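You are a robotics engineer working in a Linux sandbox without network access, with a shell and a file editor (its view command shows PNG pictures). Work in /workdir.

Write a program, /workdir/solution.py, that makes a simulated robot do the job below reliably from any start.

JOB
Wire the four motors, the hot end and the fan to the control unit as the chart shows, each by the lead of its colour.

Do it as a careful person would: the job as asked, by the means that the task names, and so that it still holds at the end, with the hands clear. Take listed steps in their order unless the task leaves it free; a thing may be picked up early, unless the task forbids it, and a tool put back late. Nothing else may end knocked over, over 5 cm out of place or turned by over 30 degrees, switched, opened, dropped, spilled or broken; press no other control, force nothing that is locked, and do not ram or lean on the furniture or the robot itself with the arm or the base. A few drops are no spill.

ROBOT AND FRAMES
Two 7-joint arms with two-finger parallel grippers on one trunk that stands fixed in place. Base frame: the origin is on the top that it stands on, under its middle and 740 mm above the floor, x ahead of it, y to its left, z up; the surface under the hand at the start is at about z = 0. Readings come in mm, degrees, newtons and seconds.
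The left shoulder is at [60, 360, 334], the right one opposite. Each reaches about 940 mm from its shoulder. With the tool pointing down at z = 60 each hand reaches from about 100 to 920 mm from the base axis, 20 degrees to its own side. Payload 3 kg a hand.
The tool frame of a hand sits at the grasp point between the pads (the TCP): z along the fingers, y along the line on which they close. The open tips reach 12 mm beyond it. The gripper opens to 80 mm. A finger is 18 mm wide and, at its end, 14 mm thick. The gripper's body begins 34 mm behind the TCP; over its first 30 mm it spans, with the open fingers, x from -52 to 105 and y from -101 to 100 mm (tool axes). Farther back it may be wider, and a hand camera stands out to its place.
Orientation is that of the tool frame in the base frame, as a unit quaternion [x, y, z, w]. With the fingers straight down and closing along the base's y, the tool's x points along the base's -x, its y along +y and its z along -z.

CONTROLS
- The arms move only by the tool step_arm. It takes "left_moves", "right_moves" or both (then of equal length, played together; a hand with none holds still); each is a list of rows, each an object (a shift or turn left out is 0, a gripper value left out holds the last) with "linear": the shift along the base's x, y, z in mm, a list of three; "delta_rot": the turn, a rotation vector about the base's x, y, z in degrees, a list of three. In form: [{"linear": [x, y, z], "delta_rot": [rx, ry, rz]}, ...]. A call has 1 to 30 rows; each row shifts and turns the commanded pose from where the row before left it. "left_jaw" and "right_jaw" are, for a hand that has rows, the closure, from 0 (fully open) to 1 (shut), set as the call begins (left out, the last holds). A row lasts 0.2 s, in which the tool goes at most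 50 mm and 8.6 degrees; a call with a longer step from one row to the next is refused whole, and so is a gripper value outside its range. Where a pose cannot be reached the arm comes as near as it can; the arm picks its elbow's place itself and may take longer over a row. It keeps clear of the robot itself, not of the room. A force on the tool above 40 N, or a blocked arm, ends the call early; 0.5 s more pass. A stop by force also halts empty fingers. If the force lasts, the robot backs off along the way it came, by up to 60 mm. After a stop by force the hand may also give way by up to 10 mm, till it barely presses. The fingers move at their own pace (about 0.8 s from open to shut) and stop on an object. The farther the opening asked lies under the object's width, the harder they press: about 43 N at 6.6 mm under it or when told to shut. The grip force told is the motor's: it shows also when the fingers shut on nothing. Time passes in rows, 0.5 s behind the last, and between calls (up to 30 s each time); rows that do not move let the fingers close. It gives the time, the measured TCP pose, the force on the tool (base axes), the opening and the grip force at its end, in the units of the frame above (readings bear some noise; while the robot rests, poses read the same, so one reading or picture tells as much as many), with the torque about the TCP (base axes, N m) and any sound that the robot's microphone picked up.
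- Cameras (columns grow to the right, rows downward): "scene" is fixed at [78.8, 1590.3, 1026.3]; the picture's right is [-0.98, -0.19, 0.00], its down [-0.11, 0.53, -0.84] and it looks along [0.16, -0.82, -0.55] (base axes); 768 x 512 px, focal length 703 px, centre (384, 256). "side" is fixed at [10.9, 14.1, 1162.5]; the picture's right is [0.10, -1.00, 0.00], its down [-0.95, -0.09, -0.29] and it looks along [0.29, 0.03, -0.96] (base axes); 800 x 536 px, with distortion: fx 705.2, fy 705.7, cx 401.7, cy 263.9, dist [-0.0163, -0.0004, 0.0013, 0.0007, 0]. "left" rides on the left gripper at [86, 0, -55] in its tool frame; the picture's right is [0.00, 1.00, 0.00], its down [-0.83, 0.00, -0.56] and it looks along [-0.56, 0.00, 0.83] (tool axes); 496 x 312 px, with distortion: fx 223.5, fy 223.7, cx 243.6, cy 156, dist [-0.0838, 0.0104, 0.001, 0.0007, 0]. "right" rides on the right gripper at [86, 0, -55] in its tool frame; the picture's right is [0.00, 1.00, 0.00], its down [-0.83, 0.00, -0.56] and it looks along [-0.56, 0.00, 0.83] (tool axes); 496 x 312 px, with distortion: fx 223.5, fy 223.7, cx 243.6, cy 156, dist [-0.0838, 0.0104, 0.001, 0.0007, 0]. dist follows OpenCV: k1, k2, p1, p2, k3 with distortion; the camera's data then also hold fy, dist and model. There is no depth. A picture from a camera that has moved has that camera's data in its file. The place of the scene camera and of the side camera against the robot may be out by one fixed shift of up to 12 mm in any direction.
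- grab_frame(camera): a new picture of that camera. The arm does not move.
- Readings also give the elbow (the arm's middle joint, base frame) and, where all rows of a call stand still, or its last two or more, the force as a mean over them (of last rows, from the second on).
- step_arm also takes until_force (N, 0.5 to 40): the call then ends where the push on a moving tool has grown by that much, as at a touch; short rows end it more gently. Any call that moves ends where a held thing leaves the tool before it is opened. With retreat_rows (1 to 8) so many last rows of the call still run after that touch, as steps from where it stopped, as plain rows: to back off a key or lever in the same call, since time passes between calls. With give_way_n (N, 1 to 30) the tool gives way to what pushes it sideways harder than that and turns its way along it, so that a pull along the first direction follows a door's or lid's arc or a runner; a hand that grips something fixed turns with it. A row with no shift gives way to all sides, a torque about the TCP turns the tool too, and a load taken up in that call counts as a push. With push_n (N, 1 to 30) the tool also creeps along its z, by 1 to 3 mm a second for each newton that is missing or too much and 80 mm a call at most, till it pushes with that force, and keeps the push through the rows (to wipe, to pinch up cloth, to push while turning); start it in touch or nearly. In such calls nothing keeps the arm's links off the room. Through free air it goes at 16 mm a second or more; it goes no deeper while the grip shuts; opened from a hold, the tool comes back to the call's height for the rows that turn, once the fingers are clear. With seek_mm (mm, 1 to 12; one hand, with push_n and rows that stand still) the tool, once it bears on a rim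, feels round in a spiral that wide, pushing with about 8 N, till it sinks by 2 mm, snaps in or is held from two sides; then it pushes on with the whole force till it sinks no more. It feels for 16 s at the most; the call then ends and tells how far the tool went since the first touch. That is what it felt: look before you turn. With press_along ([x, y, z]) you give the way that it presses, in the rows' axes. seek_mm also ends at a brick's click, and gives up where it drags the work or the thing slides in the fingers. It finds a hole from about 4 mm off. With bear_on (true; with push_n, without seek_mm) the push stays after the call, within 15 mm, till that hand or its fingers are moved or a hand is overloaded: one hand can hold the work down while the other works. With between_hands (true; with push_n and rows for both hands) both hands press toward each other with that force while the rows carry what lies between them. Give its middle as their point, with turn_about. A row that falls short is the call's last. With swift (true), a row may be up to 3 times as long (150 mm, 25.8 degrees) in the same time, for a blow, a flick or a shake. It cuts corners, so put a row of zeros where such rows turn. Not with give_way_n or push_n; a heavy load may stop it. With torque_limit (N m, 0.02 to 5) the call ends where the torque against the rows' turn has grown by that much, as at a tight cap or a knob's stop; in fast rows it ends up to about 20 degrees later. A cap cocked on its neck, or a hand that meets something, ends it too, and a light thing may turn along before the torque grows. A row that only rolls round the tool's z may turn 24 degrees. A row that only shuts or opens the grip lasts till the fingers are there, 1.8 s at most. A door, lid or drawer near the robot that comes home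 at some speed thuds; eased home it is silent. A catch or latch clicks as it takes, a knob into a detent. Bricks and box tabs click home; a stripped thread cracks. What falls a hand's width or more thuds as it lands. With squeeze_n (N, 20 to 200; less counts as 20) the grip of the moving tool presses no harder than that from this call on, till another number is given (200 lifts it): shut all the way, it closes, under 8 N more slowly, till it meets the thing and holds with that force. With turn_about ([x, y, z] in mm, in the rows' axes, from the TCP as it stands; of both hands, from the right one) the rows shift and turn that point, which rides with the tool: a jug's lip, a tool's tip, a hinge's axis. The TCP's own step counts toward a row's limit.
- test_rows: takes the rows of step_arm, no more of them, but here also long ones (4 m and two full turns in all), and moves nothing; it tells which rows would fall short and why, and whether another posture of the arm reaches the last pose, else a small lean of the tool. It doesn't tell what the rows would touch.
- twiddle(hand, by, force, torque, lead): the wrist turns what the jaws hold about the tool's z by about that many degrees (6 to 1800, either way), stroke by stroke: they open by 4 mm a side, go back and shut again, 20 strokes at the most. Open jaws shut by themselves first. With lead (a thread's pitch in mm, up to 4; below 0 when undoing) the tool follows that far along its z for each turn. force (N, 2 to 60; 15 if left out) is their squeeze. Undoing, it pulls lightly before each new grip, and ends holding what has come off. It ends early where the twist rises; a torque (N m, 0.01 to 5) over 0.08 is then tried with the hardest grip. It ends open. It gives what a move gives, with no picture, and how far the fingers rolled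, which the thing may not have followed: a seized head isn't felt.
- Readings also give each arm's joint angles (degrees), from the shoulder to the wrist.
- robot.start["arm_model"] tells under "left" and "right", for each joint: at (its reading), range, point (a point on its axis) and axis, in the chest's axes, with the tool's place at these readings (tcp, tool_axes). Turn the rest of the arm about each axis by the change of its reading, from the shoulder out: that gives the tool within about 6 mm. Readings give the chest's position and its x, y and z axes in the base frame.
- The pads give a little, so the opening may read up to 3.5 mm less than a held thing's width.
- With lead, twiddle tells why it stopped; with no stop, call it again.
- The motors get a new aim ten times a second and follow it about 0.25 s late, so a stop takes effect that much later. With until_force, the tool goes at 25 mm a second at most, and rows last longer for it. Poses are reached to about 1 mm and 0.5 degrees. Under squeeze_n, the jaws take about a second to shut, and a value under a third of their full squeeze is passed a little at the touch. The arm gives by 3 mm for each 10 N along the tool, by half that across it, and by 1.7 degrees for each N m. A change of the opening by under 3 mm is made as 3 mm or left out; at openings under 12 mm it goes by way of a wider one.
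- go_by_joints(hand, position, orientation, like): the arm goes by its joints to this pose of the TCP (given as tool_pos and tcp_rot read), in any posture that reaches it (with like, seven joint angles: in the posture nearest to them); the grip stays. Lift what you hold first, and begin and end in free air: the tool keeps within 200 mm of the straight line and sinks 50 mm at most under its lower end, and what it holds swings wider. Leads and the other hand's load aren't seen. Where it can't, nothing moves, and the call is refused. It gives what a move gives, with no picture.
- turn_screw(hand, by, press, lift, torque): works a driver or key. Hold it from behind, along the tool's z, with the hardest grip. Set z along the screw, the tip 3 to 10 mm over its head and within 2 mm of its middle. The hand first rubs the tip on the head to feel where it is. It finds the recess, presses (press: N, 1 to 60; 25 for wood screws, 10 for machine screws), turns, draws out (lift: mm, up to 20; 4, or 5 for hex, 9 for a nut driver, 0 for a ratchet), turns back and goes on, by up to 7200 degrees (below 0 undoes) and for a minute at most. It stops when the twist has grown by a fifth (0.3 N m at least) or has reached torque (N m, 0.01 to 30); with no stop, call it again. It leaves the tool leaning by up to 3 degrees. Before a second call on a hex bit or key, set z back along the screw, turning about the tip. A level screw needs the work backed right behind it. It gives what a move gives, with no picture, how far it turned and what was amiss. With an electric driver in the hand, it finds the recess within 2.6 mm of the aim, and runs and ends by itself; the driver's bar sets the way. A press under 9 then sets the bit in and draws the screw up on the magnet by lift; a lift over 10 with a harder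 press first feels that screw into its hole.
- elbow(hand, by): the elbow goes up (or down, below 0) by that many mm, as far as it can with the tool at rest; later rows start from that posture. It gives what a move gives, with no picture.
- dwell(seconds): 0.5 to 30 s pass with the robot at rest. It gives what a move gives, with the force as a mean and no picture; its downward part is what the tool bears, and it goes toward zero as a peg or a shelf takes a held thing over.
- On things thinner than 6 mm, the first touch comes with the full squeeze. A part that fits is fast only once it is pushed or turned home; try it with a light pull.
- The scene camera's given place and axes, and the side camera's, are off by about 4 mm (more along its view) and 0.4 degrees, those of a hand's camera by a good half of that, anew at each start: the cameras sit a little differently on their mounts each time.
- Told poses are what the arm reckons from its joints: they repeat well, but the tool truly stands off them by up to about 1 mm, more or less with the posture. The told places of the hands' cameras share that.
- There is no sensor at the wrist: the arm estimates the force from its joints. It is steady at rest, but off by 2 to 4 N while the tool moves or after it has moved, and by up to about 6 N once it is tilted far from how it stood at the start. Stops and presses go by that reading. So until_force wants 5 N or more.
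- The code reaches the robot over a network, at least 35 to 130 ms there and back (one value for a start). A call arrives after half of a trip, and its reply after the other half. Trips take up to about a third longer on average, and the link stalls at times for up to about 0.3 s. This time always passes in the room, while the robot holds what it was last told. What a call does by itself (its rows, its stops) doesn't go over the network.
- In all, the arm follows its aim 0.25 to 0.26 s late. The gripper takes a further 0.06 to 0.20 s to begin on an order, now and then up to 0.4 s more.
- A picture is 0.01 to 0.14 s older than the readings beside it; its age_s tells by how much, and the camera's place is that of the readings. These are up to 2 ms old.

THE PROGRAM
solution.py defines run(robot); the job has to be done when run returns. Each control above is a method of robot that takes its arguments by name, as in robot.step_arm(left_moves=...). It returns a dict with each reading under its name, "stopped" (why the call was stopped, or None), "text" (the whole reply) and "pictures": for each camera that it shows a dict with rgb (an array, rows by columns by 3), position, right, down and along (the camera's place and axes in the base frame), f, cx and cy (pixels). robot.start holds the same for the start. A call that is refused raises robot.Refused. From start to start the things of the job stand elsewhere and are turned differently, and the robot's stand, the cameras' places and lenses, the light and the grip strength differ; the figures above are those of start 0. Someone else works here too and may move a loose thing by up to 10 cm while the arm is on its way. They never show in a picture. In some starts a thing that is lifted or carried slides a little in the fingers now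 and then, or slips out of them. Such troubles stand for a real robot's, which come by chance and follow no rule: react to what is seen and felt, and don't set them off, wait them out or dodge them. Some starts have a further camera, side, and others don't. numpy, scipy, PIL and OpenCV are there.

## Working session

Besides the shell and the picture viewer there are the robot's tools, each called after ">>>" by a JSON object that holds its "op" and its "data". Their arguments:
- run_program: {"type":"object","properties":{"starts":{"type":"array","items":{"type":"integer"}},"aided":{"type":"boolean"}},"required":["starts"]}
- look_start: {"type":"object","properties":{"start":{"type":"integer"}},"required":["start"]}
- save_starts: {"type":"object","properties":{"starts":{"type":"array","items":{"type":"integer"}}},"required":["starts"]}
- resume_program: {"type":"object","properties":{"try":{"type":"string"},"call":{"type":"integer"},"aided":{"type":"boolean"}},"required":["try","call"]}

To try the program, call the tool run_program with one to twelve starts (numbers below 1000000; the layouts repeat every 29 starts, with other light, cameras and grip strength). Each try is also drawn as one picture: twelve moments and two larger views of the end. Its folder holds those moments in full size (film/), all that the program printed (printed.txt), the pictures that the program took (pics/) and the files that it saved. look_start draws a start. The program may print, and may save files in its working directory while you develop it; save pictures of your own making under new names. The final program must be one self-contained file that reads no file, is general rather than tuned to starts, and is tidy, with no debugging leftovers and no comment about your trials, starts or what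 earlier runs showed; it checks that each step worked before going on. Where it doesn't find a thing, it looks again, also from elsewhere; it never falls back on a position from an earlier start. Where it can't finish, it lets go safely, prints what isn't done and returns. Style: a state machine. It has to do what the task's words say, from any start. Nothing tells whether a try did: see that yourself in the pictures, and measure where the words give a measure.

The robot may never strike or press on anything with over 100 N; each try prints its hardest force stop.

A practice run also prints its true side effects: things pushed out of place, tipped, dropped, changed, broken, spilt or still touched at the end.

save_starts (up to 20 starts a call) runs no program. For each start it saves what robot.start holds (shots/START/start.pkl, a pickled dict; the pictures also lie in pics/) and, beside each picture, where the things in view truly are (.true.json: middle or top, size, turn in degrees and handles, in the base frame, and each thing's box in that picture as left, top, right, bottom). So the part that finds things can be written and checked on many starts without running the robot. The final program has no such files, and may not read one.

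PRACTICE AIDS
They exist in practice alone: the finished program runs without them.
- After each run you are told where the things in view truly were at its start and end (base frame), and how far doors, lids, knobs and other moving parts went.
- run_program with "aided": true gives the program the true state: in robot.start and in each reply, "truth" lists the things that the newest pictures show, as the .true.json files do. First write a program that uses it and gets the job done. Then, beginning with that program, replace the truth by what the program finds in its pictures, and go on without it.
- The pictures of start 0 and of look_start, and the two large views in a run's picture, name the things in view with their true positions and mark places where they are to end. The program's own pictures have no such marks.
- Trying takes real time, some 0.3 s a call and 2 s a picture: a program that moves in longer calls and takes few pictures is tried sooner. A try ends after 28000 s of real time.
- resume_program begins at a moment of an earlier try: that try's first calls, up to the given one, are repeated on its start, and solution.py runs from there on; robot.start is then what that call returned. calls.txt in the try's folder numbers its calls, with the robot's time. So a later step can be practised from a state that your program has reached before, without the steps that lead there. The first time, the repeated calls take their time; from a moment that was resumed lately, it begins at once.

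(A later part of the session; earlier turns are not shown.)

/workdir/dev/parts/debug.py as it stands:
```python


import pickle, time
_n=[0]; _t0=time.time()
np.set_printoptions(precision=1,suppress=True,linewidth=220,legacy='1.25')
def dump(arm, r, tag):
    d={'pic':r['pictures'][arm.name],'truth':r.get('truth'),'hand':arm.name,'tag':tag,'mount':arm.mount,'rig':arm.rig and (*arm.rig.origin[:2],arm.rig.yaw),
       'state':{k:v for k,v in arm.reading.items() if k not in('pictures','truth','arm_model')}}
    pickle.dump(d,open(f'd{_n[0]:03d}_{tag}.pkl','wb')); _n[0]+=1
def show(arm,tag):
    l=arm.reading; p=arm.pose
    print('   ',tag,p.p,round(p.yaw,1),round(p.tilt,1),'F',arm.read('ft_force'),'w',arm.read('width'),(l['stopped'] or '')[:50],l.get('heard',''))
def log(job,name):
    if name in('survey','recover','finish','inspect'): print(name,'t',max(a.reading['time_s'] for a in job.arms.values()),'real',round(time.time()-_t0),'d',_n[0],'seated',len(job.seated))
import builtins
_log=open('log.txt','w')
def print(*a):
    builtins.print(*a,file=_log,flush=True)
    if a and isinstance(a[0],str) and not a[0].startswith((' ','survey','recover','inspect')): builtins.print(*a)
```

View /workdir/view/a.png

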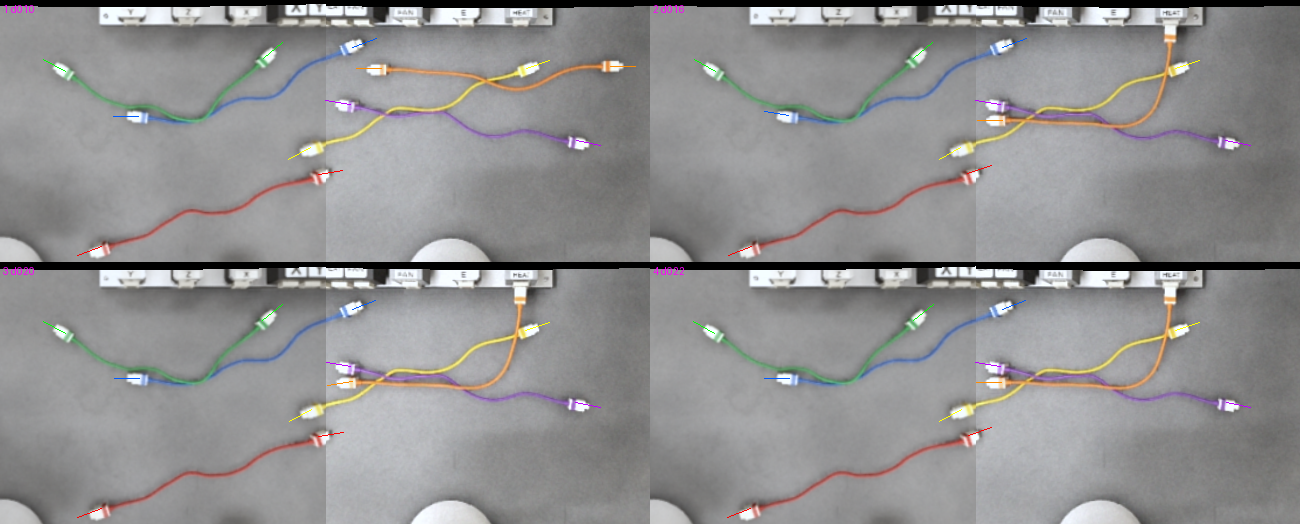

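```bash
cd /workdir; ls; ls dev dev/parts runs; wc -l dev/parts/*; cat dev/build.sh
```

```text
__pycache__
dev
pics
runs
shots
solution.py
start0
view
dev:
base.py
build.sh
data.py
emu.py
exp_collect.py
exp_ik.py
exp_lim.py
geo.py
kin.py
parts
sheet.py
stats.py
svs.py
t_detect.py
t_fit.py
t_h2.py
t_held.py
t_ortho.py
t_plan.py
t_survey.py
t_sw.py
t_why.py
t_x.py

dev/parts:
10_geometry.py
20_arm.py
30_view.py
32_fit.py
34_plugs.py
36_survey.py
40_plan.py
50_job.py
debug.py
exp_common.py

runs:
002_start1
004_start0
005_start0
006_start0
007_start0
008_start0
009_start0
010_start0
011_start1
011_start10
011_start17
011_start20
011_start22
011_start23
011_start27
011_start28
011_start3
011_start4
011_start6
011_start9
012_start4
013_start4
014_start1
015_start1
016_start1
017_start1
  124 dev/parts/10_geometry.py
  215 dev/parts/20_arm.py
   68 dev/parts/30_view.py
   84 dev/parts/32_fit.py
  107 dev/parts/34_plugs.py
   47 dev/parts/36_survey.py
  220 dev/parts/40_plan.py
  298 dev/parts/50_job.py
   19 dev/parts/debug.py
   15 dev/parts/exp_common.py
 1197 total
#!/bin/bash
cd /workdir
if [ "$1" = final ]; then cat dev/parts/[0-9]*.py | grep -v '#DBG$' | sed -E "s/\.look\('[a-z]+'\)/.look()/; s/def look\(self, tag=''\)/def look(self)/" > solution.py
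else cat dev/parts/[0-9]*.py dev/parts/debug.py $1 > solution.py; fi
python -m py_compile solution.py && wc -l solution.py
```

```bash
cd /workdir; cat dev/parts/10_geometry.py dev/parts/20_arm.py
```

```text
"""Wire the four motors, the hot end and the fan of the test rig to its control unit.

Lengths are in mm and angles in degrees. A yaw is the direction in which a plug's tongue
points, or in which the hand would push a plug that it holds; 0 is the base's x.
"""
from collections import namedtuple

import cv2
import numpy as np
from scipy import ndimage
from scipy.spatial import cKDTree
from scipy.spatial.transform import Rotation

# --------------------------------------------------------------------------- the job

# The wiring chart: a lead's hue, the places of its two sockets along the rig (measured from
# the control unit's middle), the width of its tongues and the hand on its device's side.
Wire = namedtuple('Wire', 'name hue device unit tongue hand')
CHART = {
    'red': Wire('motor X', 2, 150, 80, 12, 'left'),
    'green': Wire('motor Y', 133, 310, 48, 12, 'left'),
    'blue': Wire('motor Z', 220, 230, 16, 12, 'left'),
    'yellow': Wire('motor E', 50, -230, -16, 12, 'right'),
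    'orange': Wire('hot end', 24, -310, -48, 8, 'right'),
    'purple': Wire('fan', 272, -150, -80, 8, 'right'),
}
COLOURS = list(CHART)
ENDS = ('device', 'unit')
SIDES = {'left': 1, 'right': -1}

SOCKET_Z = 37.0                 # height of the sockets' middles
PLUG_Z = 5.5                    # height of the middle of a plug that lies flat
UP = np.array([0.0, 0.0, 1.0])


class Setback(Exception):
    """A step did not work out."""


# --------------------------------------------------------------------------- geometry

def turn(yaw=0.0, pitch=0.0, roll=0.0):
    """The axes of a thing that points along yaw, with its nose raised by pitch."""
    (cy, cp, cr), (sy, sp, sr) = (f(np.radians([yaw, pitch, roll])) for f in (np.cos, np.sin))
    return (np.array([[cy, -sy, 0], [sy, cy, 0], [0, 0, 1]])
            @ np.array([[cp, 0, -sp], [0, 1, 0], [sp, 0, cp]])
            @ np.array([[1, 0, 0], [0, cr, -sr], [0, sr, cr]]))


def ahead(yaw):
    return np.array([np.cos(np.radians(yaw)), np.sin(np.radians(yaw)), 0.0])


def bearing(vector):
    return np.degrees(np.arctan2(vector[1], vector[0]))


def unwrap(angle, near=0.0):
    return (angle - near + 180) % 360 - 180 + near


def at_height(point, z):
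    return np.array([point[0], point[1], z], float)


def span(a, b):
    """Distance over the table."""
    return float(np.hypot(a[0] - b[0], a[1] - b[1]))


def lattice(*ranges):
    """All combinations of the given coordinates, as rows."""
    return np.stack(np.meshgrid(*ranges, indexing='ij'), -1).reshape(-1, len(ranges)).astype(float)


class Pose(namedtuple('Pose', 'p yaw tilt', defaults=(0.0, 0.0))):
    """A pose of the tool: fingers down, camera behind, finger tips swung forward by tilt."""

    @property
    def axes(self):
        return turn(self.yaw, self.tilt) * [-1, 1, -1]

    def shifted(self, shift):
        return self._replace(p=self.p + shift)

    def toward(self, other, share):
        return Pose(*(a + share * (b - a) for a, b in zip(self, other)))


class Rig:
    """The rig and what stands round it. Its origin is on the table under the middle of the
    control unit's sockets; x leads into the sockets."""

    HALF_LENGTH = 368
    WALL = -620
    # Boxes as x from, x to, y from, y to, top: plate, unit, devices, pulleys, fan, hot end.
    BOXES = np.array(
        [(4, 90, -HALF_LENGTH, HALF_LENGTH, 20), (0, 90, -104, 104, 61)]
        + [(0, 60, w.device - 22, w.device + 22, 61) for w in CHART.values()]
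        + [(20, 38, w.device - 12, w.device + 12, 81) for w in CHART.values() if w.tongue == 12]
        + [(39, 56, -172, -128, 101), (29, 56, -324, -296, 103)], float)

    def __init__(self, x, y, yaw):
        self.origin, self.yaw, self.axes = np.array([x, y, 0.0]), yaw, turn(yaw)

    def world(self, local):
        return np.asarray(local, float) @ self.axes.T + self.origin

    def local(self, points):
        return (np.asarray(points, float) - self.origin) @ self.axes

    def seat(self, colour, end):
        """Where the middle of a plug is when it is home in this socket."""
        return self.world([-12, getattr(CHART[colour], end), SOCKET_Z])

    def touches(self, points, margin):
        """Does a point come within margin of the rig, the chart behind it or the wall?"""
        x, y, z = self.local(points).T[:, :, None]
        x0, x1, y0, y1, top = self.BOXES.T
        rig = (x > x0 - margin) & (x < x1 + margin) & (y > y0 - margin) & (y < y1 + margin) \
            & (z < top + margin)
        chart = (x > 80 + 0.35 * z - margin) & (abs(y) < 340) & (z < 320)
        return bool(rig.any() or chart.any() or (y < self.WALL + 15 + margin).any())


# --------------------------------------------------------------------------- the arms

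class Arm:
    """An arm with its hand: a model to try moves on, and the moves themselves."""

    # Points on the hand's outside, in the tool frame: fingers, body, motor block, camera, wrist.
    HULL = np.vstack([
        lattice([-9, 9], [-27, -9, 9, 27], [12, -12]),
        lattice([-22, 0, 22], np.linspace(-101, 101, 15), [-34]),
        lattice([-30, 30], [-101, 101], [-90]),
        lattice([-52, -37], [-16, 0, 16], [-44]),
        lattice([60, 85, 105], [-24, 0, 24], [-38]),
        lattice([-60, 60], [-60, 60], [-150, -300])])
    STILL = [{'linear': [0, 0, 0]}]

    def __init__(self, robot, name):
        self.robot, self.name, self.side = robot, name, SIDES[name]
        self.reading = robot.start
        self.rig = None
        self.neighbour = np.zeros((0, 4))
        self.mount = np.zeros(3)
        model, chest = robot.start['arm_model'][name], np.array(robot.start['chest position'])
        self.rest = np.array(model['at'])
        self.limits = np.array(model['range']).T
        self.pivots = np.array(model['point']) + chest
        self.hinges = np.array(model['axis']) / np.linalg.norm(model['axis'], axis=1)[:, None]
        self.rest_tcp = np.array(model['tcp']) + chest
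        self.rest_axes = np.array(model['tool_axes']).T
        self.shoulder = self.pivots[0]

    # ---- readings

    def read(self, what):
        return self.reading[f'{self.name}_{what}']

    @property
    def joints(self):
        return np.array(self.read('joint angles'))

    @property
    def axes(self):
        return Rotation.from_quat(self.read('tcp_rot')).as_matrix()

    @property
    def pose(self):
        p, axes = np.array(self.read('tool_pos')), self.axes
        yaw = unwrap(bearing(axes[:, 1]) - 90, self.easy_yaw(p))
        return Pose(p, yaw, np.degrees(np.arctan2(axes[:, 2] @ ahead(yaw), -axes[2, 2])))

    # ---- the model

    def easy_yaw(self, p):
        """The yaw at p with the wrist in the middle of its range."""
        return bearing(p - self.shoulder) + self.side * self.limits[:, 6].mean()

    def chain(self, joints):
        """The tool's place and axes and the joints' places and axes in this posture."""
        turns = Rotation.from_rotvec(self.hinges * np.radians(joints - self.rest)[:, None])
        axes, shift, pivots, hinges = np.eye(3), np.zeros(3), [], []
        for pivot, hinge, rotation in zip(self.pivots, self.hinges, turns.as_matrix()):
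            pivots.append(axes @ pivot + shift)
            hinges.append(axes @ hinge)
            shift = shift + axes @ (pivot - rotation @ pivot)
            axes = axes @ rotation
        return axes @ self.rest_tcp + shift, axes @ self.rest_axes, np.array(pivots), np.array(hinges)

    def follow(self, joints, pose, rounds=5):
        """The nearest posture with the tool at pose, or None if that is out of range."""
        goal = pose.axes
        for _ in range(rounds):
            tcp, axes, pivots, hinges = self.chain(joints)
            error = np.r_[(pose.p - tcp) / 500, Rotation.from_matrix(goal @ axes.T).as_rotvec()]
            if abs(error).max() < 0.002:
                break
            jacobian = np.vstack([np.cross(hinges, tcp - pivots).T / 500, hinges.T])
            step = np.degrees(jacobian.T @ np.linalg.solve(jacobian @ jacobian.T + 5e-4 * np.eye(6), error))
            joints = joints + step * min(1.0, 25 / abs(step).max())
        inside = (joints > self.limits[0] + 3).all() and (joints < self.limits[1] - 3).all()
        return joints if inside and abs(error).max() < 0.02 and joints[3] > 45 else None

    def posture(self, pose):
        """A posture for pose with the elbow up, or None."""
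        azimuth = bearing(pose.p - self.shoulder)
        seed = np.array([-self.side * azimuth, 0, 0, 140, 0, 40, self.side * (pose.yaw - azimuth)])
        return self.follow(seed, pose, rounds=15)

    def outward(self, pose, most=np.inf, radius=345):
        """The pose, moved away from the shoulder to where the arm is not folded up tight."""
        lack = np.clip(radius + 3 * max(pose.tilt, 0) - span(pose.p, self.shoulder), 0, most)
        return pose.shifted(lack * ahead(bearing(pose.p - self.shoulder)))

    def eased(self, pose):
        """The pose, turned as far as it takes to leave the wrist some play."""
        middle = self.easy_yaw(pose.p)
        return pose._replace(yaw=np.clip(pose.yaw, middle - 140, middle + 140))

    def balls(self, joints):
        """The whole arm as balls (x, y, z, radius), for the other arm to keep off."""
        tcp, axes, pivots, _ = self.chain(joints)
        spine = [at_height(self.shoulder, 0), self.shoulder, pivots[3], pivots[5], tcp - 60 * axes[:, 2]]
        centres = np.vstack([np.linspace(a, b, 8) for a, b in zip(spine, spine[1:])])
        return np.column_stack([centres, np.repeat([112, 112, 85, 120], 8)])

    def fits(self, pose, margin):
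        """Does the hand keep off the rig, the chart, the wall, the post and both arms?"""
        return self.is_clear(pose.p + self.HULL @ pose.axes.T, margin)

    def is_clear(self, hull, margin):
        post = (hull[:, 0] < 85 + margin) & (abs(hull[:, 1]) < 60 + margin)
        base = (np.hypot(*(hull - self.shoulder)[:, :2].T) < 112 + margin) & (hull[:, 2] < 450)
        neighbour = np.linalg.norm(hull[:, None] - self.neighbour[:, :3], axis=2) < self.neighbour[:, 3] + margin
        return not (post.any() or base.any() or neighbour.any() or (self.rig and self.rig.touches(hull, margin)))

    def is_free(self, joints, margin):
        """Does the hand fit in this posture, with the elbow and the wrist off the wall?"""
        if joints is None:
            return False
        tcp, axes, pivots, _ = self.chain(joints)
        return (self.is_clear(tcp + self.HULL @ axes.T, margin)
                and not (self.rig and self.rig.local(pivots[3:])[:, 1].min() < Rig.WALL + 98))

    @staticmethod
    def steps(start, poses, stride):
        """Poses a row apart, in straight lines from start through poses."""
        out = []
        for pose in poses:
            count = max(np.linalg.norm(pose.p - start.p) / stride,
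                        np.hypot(pose.yaw - start.yaw, pose.tilt - start.tilt) / 7.5)
            count = int(count) + 1
            out += [start.toward(pose, (k + 1) / count) for k in range(count)]
            start = pose
        return out

    def can_glide(self, poses, margin=4.0, joints=None):
        """Can the tool start at the first pose and go through the others in straight lines?"""
        joints = self.posture(poses[0]) if joints is None else joints
        for pose in [poses[0]] + self.steps(poses[0], poses[1:], 45):
            if joints is not None:
                joints = self.follow(joints, pose)
            if not self.is_free(joints, margin):
                return False
        return True

    def route(self, joints, start, goal, depth=2):
        """Stations (pose, posture) between which the arm can go by its joints, or None."""
        end = self.posture(goal)
        if not self.is_free(end, 2):
            return None
        if all(self.is_free(joints + share * (end - joints), 8) for share in np.linspace(0.1, 0.9, 9)):
            return [(goal, end)]
        if depth:
            middle = self.outward(start.toward(goal, 0.5).shifted(30 * UP))
            first = self.route(joints, start, middle, depth - 1)
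            second = first and self.route(first[-1][1], middle, goal, depth - 1)
            if second:
                return first + second
        return None

    # ---- moves

    def call(self, control, **arguments):
        try:
            self.reading = getattr(self.robot, control)(**arguments)
        except self.robot.Refused as refusal:
            raise Setback(f'the {self.name} arm refused a move: {refusal}') from None
        return self.reading

    def play(self, rows, **options):
        return self.call('step_arm', **{f'{self.name}_moves': rows}, **options)

    def check_arrival(self, pose):
        if self.reading['stopped'] or np.linalg.norm(self.pose.p - pose.p) > 8:
            raise Setback(f'the {self.name} arm did not arrive: {self.reading["stopped"] or "out of reach"}')

    def travel(self, pose):
        """Go to pose through free air: by the joints, to end in a fresh posture, or else straight."""
        try:
            for station, joints in self.route(self.joints, self.pose, pose) or []:
                self.call('go_by_joints', hand=self.name, position=station.p.tolist(), like=joints.tolist(),
                          orientation=Rotation.from_matrix(station.axes).as_quat().tolist())
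                self.check_arrival(station)
            self.check_arrival(pose)
        except Setback:
            print('  travel fallback', self.name, self.pose, pose)  #DBG
            if not self.can_glide([self.pose, pose], margin=0, joints=self.joints):
                raise
            self.glide(pose)

    def glide(self, *poses, stride=45.0, until_force=None):
        """Go through poses in straight lines. With until_force, tell whether a touch ended it."""
        rows, p, axes = [], self.pose.p, self.axes
        for pose in self.steps(self.pose, poses, stride):
            rows.append({'linear': (pose.p - p).tolist(),
                         'delta_rot': Rotation.from_matrix(pose.axes @ axes.T).as_rotvec(degrees=True).tolist()})
            p, axes = pose.p, pose.axes
        options = {'until_force': until_force} if until_force else {}
        for first in range(0, len(rows), 30):
            if self.play(rows[first:first + 30], **options)['stopped']:
                break
        if until_force and self.reading['stopped']:
            return True
        self.check_arrival(poses[-1])
        return False

    def grip(self, opening):
        """Drive the jaws to this opening and tell where they stopped."""
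        self.play(self.STILL, **{f'{self.name}_jaw': 1 - opening / 80})
        return self.read('width')


    def look(self, tag=''):
        picture = self.robot.grab_frame(camera=self.name)
        dump(self, picture, tag)  #DBG
        return View(picture['pictures'][self.name], self.axes @ self.mount)
```

```bash
cd /workdir; cat dev/parts/50_job.py dev/parts/debug.py
```

```text
# --------------------------------------------------------------------------- the state machine

class Wiring:
    """Each state is a method that does one step, checks it and returns the next state."""

    OPEN = 26                   # the jaws' opening on the way down to a plug
    MOST_TASKS = 60
    MOST_SETBACKS = 8

    def __init__(self, robot):
        self.arms = {name: Arm(robot, name) for name in SIDES}
        self.rig = self.planner = self.task = self.held = None
        self.seated = set()     # (colour, end) of the plugs that are home
        self.tried = []         # (colour, place) of what did not get a plug home
        self.sweeps = []        # the colours that have been swept, once for each stroke
        self.tasks = self.setbacks = self.blank_looks = 0

    def run(self):
        state = self.find_rig
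        while state:
            try:
                log(self, state.__name__)  #DBG
                state = state()
            except Setback as setback:
                print(f'Setback: {setback}')
                self.setbacks += 1
                state = self.recover if state != self.recover and self.setbacks < self.MOST_SETBACKS else self.finish

    # ---- poses

    def lookout(self, arm, x=-36, y=290):
        """Where a hand sees its half of the table from straight above."""
        return Pose(self.rig.world([x, arm.side * y, 330]), self.rig.yaw, -34)

    def aside(self, arm):
        """Where a hand waits while the other one works."""
        return Pose(self.rig.world([0, arm.side * 460, 380]), self.rig.yaw, 0)

    def other(self, arm):
        return next(other for other in self.arms.values() if other is not arm)

    def withdraw(self, arm):
        """Lift the hand into free air: straight up or, if it is hemmed in, towards the middle."""
        pose = arm.pose
        if pose.p[2] < 140:
            try:
                arm.glide(pose.shifted(25 * UP), arm.outward(pose._replace(p=at_height(pose.p, 160))))
            except Setback:
                arm.glide(arm.outward(arm.pose.toward(pose._replace(p=np.array([350, 0, 250])), 0.5)))

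    def view_sockets(self, arm, ys):
        """Close views of the sockets from these places along the rig."""
        poses = [Pose(arm.rig.world([-20, y, 100]), arm.rig.yaw) for y in ys]
        arm.travel(poses[0].shifted(50 * UP))
        views = []
        for pose in poses:
            arm.glide(pose)
            views.append(arm.look('rig'))
        arm.glide(poses[-1].shifted(50 * UP))
        return views

    # ---- states: getting to know the place

    def find_rig(self):
        """Look for the control unit until two pictures agree on it."""
        sightings, shots = [], {name: [] for name in SIDES}
        for arm in self.arms.values():
            arm.grip(80)
            arm.glide(arm.pose._replace(p=at_height(arm.pose.p, max(arm.pose.p[2], 370))))
        for x, y in [(500, 250), (500, 140), (440, 200), (560, 200), (500, 340)]:
            for arm in self.arms.values():
                arm.travel(Pose(np.array([x, arm.side * y, 340.0]), 0, -34))
                view = arm.look('first')
                shots[arm.name].append((view, arm.pose.p, arm.axes))
                sightings.append(spot_unit(view))
            match, rig = max(sightings, key=lambda sighting: sighting[0])
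            print('  unit', [(round(m, 2), r.origin.round()) for m, r in sightings])  #DBG
            if len(sightings) > 2 and sum(m > 0.6 and span(r.origin, rig.origin) < 15 for m, r in sightings) > 1:
                self.rig = rig
                for arm in self.arms.values():
                    arm.rig, arm.mount = rig, arm.mount + fit_mount(shots[arm.name])
                return self.measure_rig
        print('The control unit was not found.')
        return self.finish

    def measure_rig(self):
        """Each hand finds the sockets with its own camera, so that its small errors cancel."""
        for arm in self.arms.values():
            arm.travel(self.lookout(arm))
        for arm in self.arms.values():
            match, rig = fit_rig(self.view_sockets(arm, [arm.side * 40, arm.side * 230]), arm.rig)
            print('  rig', arm.name, round(match, 2), rig.origin.round(1), round(rig.yaw, 2), arm.mount.round(1))  #DBG
            if match < 0.3:
                self.rig = None
                raise Setback('the sockets are not where the control unit seemed to be')
            arm.rig = self.rig = rig
            arm.travel(self.lookout(arm))
        for arm in self.arms.values():
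            other = self.other(arm)
            arm.neighbour = other.balls(other.posture(self.aside(other)))
        return self.survey

    def survey(self):
        """Look at the whole table and choose what to do next; if nothing, look from elsewhere."""
        self.task = None
        x, y = [(-36, 290), (60, 380), (-36, 190), (-90, 340)][self.blank_looks]
        for arm in self.arms.values():
            if span(arm.pose.p, self.lookout(arm, x, y).p) > 5 or abs(arm.pose.p[2] - 330) > 5:
                arm.travel(self.lookout(arm, x, y))
        survey = Survey([arm.look('survey') for arm in self.arms.values()], self.rig)
        for colour, end in sorted(self.seated):
            free_ends = sum((colour, other) not in self.seated for other in ENDS)
            if len(survey.plugs[colour]) > free_ends and not survey.shows_seated(colour, end):
                print(f'The {colour} lead has come off the {end}.')
                self.seated.remove((colour, end))
        if len(self.seated) == len(COLOURS) * len(ENDS):
            return self.inspect
        self.planner = Planner(survey, self.arms, self.seated, self.tried, self.sweeps)
        self.task = self.planner.next_task()
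        if self.task is None:
            self.blank_looks += 1
            return self.survey if self.blank_looks < 4 else self.finish
        self.blank_looks, self.tasks = 0, self.tasks + 1
        return self.make_room if self.tasks <= self.MOST_TASKS else self.finish

    # ---- states: handling a lead

    def make_room(self):
        other = self.other(self.task.arm)
        other.travel(self.aside(other))
        return self.pick if self.task.plug else self.sweep

    def sweep(self):
        """Set the shut fingers down beside the cable and draw them over the table."""
        arm, (high, above, low, stop, clear) = self.task.arm, self.task.path
        self.tried.append((self.task.colour, low.p))
        self.sweeps.append(self.task.colour)
        print('  sweep', low.p, round(low.yaw), low.tilt, stop.p)  #DBG
        arm.grip(0)
        arm.travel(high)
        arm.glide(above)
        if arm.glide(low, stride=3, until_force=8):
            raise Setback('the fingers came down on something')
        arm.glide(stop, stride=10, until_force=14)
        show(arm, 'swept')  #DBG
        arm.glide(clear)
        self.withdraw(arm)
        return self.survey

    def pick(self):
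        """Find the plug again from close by, twice on the way down, and grip it."""
        arm, colour, plug, grip = self.task[:4]
        self.tried.append((colour, plug.p))
        arm.grip(self.OPEN)
        arm.travel(approach(arm, plug, grip)[0])
        views = [arm.look('high')]
        sightings = [seen for seen in spot_plugs(views[0], plug.p[:2], (25, 25), [colour])
                     if abs(unwrap(seen.yaw - plug.yaw)) < 40]
        if not sightings:
            raise Setback(f'the {colour} plug is no longer where it lay')
        plug = fit_plug(views, sightings[0])
        down = approach(arm, plug, grip)
        if not arm.can_glide(down, margin=2, joints=arm.joints):
            raise Setback(f'the hand does not fit at the {colour} plug')
        arm.glide(*down[:2])
        views.append(arm.look('low'))
        plug = fit_plug(views, plug)
        clarity = plug_match(views[1], colour, plug.p[None], turn(plug.yaw, plug.pitch, plug.roll)[None], 1.2)[0]
        print('  plug', plug.p.round(1), np.round([plug.yaw, plug.pitch, plug.roll, plug.match, clarity], 2))  #DBG
        if clarity < 0.25:
            raise Setback(f'the {colour} plug does not show clearly')
        above, grasp = approach(arm, plug, grip)[2:]
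        arm.glide(above)
        if arm.glide(grasp, stride=3, until_force=9) and arm.pose.p[2] > grasp.p[2] + 2.5:
            raise Setback(f'the fingers came down on something at the {colour} plug')
        width = arm.grip(0)
        show(arm, 'grasp')  #DBG
        if not 13.5 < width < 17:
            raise Setback(f'the jaws stopped at {width} mm, not at the width of the {colour} plug')
        frame = arm.axes * [-1, 1, -1]
        self.held = Plug(colour, (plug.p - arm.pose.p) @ frame * [1, 0, 1], 0, 1, plug.pitch - arm.pose.tilt)
        arm.glide(above, down[0])
        self.check_held()
        return self.carry

    def check_held(self):
        """See and feel that the plug is still between the pads, and how it sits there."""
        arm = self.task.arm
        held = fit_held(arm.look('held'), self.held, arm.pose.p, arm.axes * [-1, 1, -1])
        print('  held', held.p.round(1), (held.p - self.held.p).round(1), np.round([held.yaw, held.pitch, held.match], 2), arm.read('width'), arm.read('ft_force'))  #DBG
        if arm.read('width') < 13.5 or held.match < 0.25:
            raise Setback(f'the {held.colour} plug has slipped in the fingers')
        self.held = held

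    def carry(self):
        arm, path = self.task.arm, self.task.path
        if self.task.end is None:
            self.put_down(path)
            return self.survey
        if path[0].p[2] == HANG_Z:
            arm.glide(*path[:2])
            arm.call('dwell', seconds=1.5)
            path = path[2:]
        arm.glide(*path, *docking(arm, self.held, self.task.end)[:2], stride=30)
        return self.plug_in

    def plug_in(self):
        """Line the plug up with its socket, feel for the hole and push until it snaps home."""
        arm, colour, end = self.task.arm, self.task.colour, self.task.end
        way = ahead(arm.rig.yaw)
        for rise in (0, 2.5, -2.5):
            self.check_held()
            _, before, home = (pose.shifted(rise * UP) for pose in docking(arm, self.held, end))
            if abs(self.held.pitch + home.tilt) > 14 or not arm.can_glide([before, home], margin=1, joints=arm.joints):
                raise Setback(f'the {colour} plug sits askew in the fingers')
            arm.glide(before, home.shifted(-13 * way))
            arm.glide(home, stride=1.0, until_force=6)
            sounds = str(arm.reading.get('heard'))
            show(arm, f'touch {(arm.pose.p - home.p).round(1)}')  #DBG
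            arm.play(arm.STILL * 3, push_n=28, seek_mm=4, press_along=way.tolist())
            show(arm, f'seek {(arm.pose.p - home.p).round(1)} ' + str(arm.reading.get(f'the {arm.name} tool went since the first touch')))  #DBG
            if 'snap' in sounds + str(arm.reading.get('heard')):
                return self.let_go
            arm.glide(arm.pose.shifted(-STAND_OFF * way), stride=10)
        raise Setback(f'the {colour} plug did not go into the {end}')

    def let_go(self):
        """Open the jaws no wider than the neighbouring plugs allow, and leave upwards."""
        arm = self.task.arm
        self.seated.add((self.task.colour, self.task.end))
        self.tried = [attempt for attempt in self.tried if attempt[0] != self.task.colour]
        self.sweeps = [colour for colour in self.sweeps if colour != self.task.colour]
        self.held = None
        arm.grip(20)
        show(arm, 'open')  #DBG
        self.withdraw(arm)
        return self.survey

    def put_down(self, path):
        arm = self.task.arm
        arm.glide(*path[:-1])
        arm.glide(path[-1], stride=4, until_force=7)
        self.held = None
        arm.grip(self.OPEN)
        self.withdraw(arm)

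    # ---- states: the end, and setbacks

    def inspect(self):
        """Look closely at every plug in its socket."""
        for arm in self.arms.values():
            self.other(arm).travel(self.aside(self.other(arm)))
            views = self.view_sockets(arm, [arm.side * y for y in (48, 190, 290)])
            for colour, end in sorted(self.seated):
                if CHART[colour].hand == arm.name:
                    seat = arm.rig.seat(colour, end)
                    plug = fit_plug([min(views, key=lambda view: span(view.origin, seat))], Plug(colour, seat, arm.rig.yaw, 1))
                    print('  seated', colour, end, (plug.p - seat).round(1), round(plug.match, 2))  #DBG
            arm.travel(self.lookout(arm))
        return self.finish

    def recover(self):
        """Lay down what the hand still holds, get it into free air and start afresh."""
        if self.rig is None:
            return self.find_rig
        if self.task:
            arm, held = self.task.arm, self.held
            self.held = None
            if held and arm.read('width') > 5:
                self.withdraw(arm)
                path = self.planner.resting_path(arm, held, arm.pose, arm.pose.yaw)
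                if path:
                    self.put_down(path)
            arm.grip(self.OPEN)
        for arm in self.arms.values():
            self.withdraw(arm)
        return self.survey

    def finish(self):
        """Leave the hands open and clear, and tell what is not done."""
        for arm in self.arms.values():
            try:
                arm.grip(self.OPEN)
                self.withdraw(arm)
                if self.rig:
                    arm.travel(self.aside(arm))
            except Setback as setback:
                print(f'Setback: {setback}')
        missing = [f'{colour} lead at the {CHART[colour].name if end == "device" else "control unit"}'
                   for colour in COLOURS for end in ENDS if (colour, end) not in self.seated]
        print('Not done: ' + ', '.join(missing) if missing else 'All six leads are wired.')
        return None


def run(robot):
    Wiring(robot).run()


import pickle, time
_n=[0]; _t0=time.time()
np.set_printoptions(precision=1,suppress=True,linewidth=220,legacy='1.25')
def dump(arm, r, tag):
    d={'pic':r['pictures'][arm.name],'truth':r.get('truth'),'hand':arm.name,'tag':tag,'mount':arm.mount,'rig':arm.rig and (*arm.rig.origin[:2],arm.rig.yaw),
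       'state':{k:v for k,v in arm.reading.items() if k not in('pictures','truth','arm_model')}}
    pickle.dump(d,open(f'd{_n[0]:03d}_{tag}.pkl','wb')); _n[0]+=1
def show(arm,tag):
    l=arm.reading; p=arm.pose
    print('   ',tag,p.p,round(p.yaw,1),round(p.tilt,1),'F',arm.read('ft_force'),'w',arm.read('width'),(l['stopped'] or '')[:50],l.get('heard',''))
def log(job,name):
    if name in('survey','recover','finish','inspect'): print(name,'t',max(a.reading['time_s'] for a in job.arms.values()),'real',round(time.time()-_t0),'d',_n[0],'seated',len(job.seated))
import builtins
_log=open('log.txt','w')
def print(*a):
    builtins.print(*a,file=_log,flush=True)
    if a and isinstance(a[0],str) and not a[0].startswith((' ','survey','recover','inspect')): builtins.print(*a)
```

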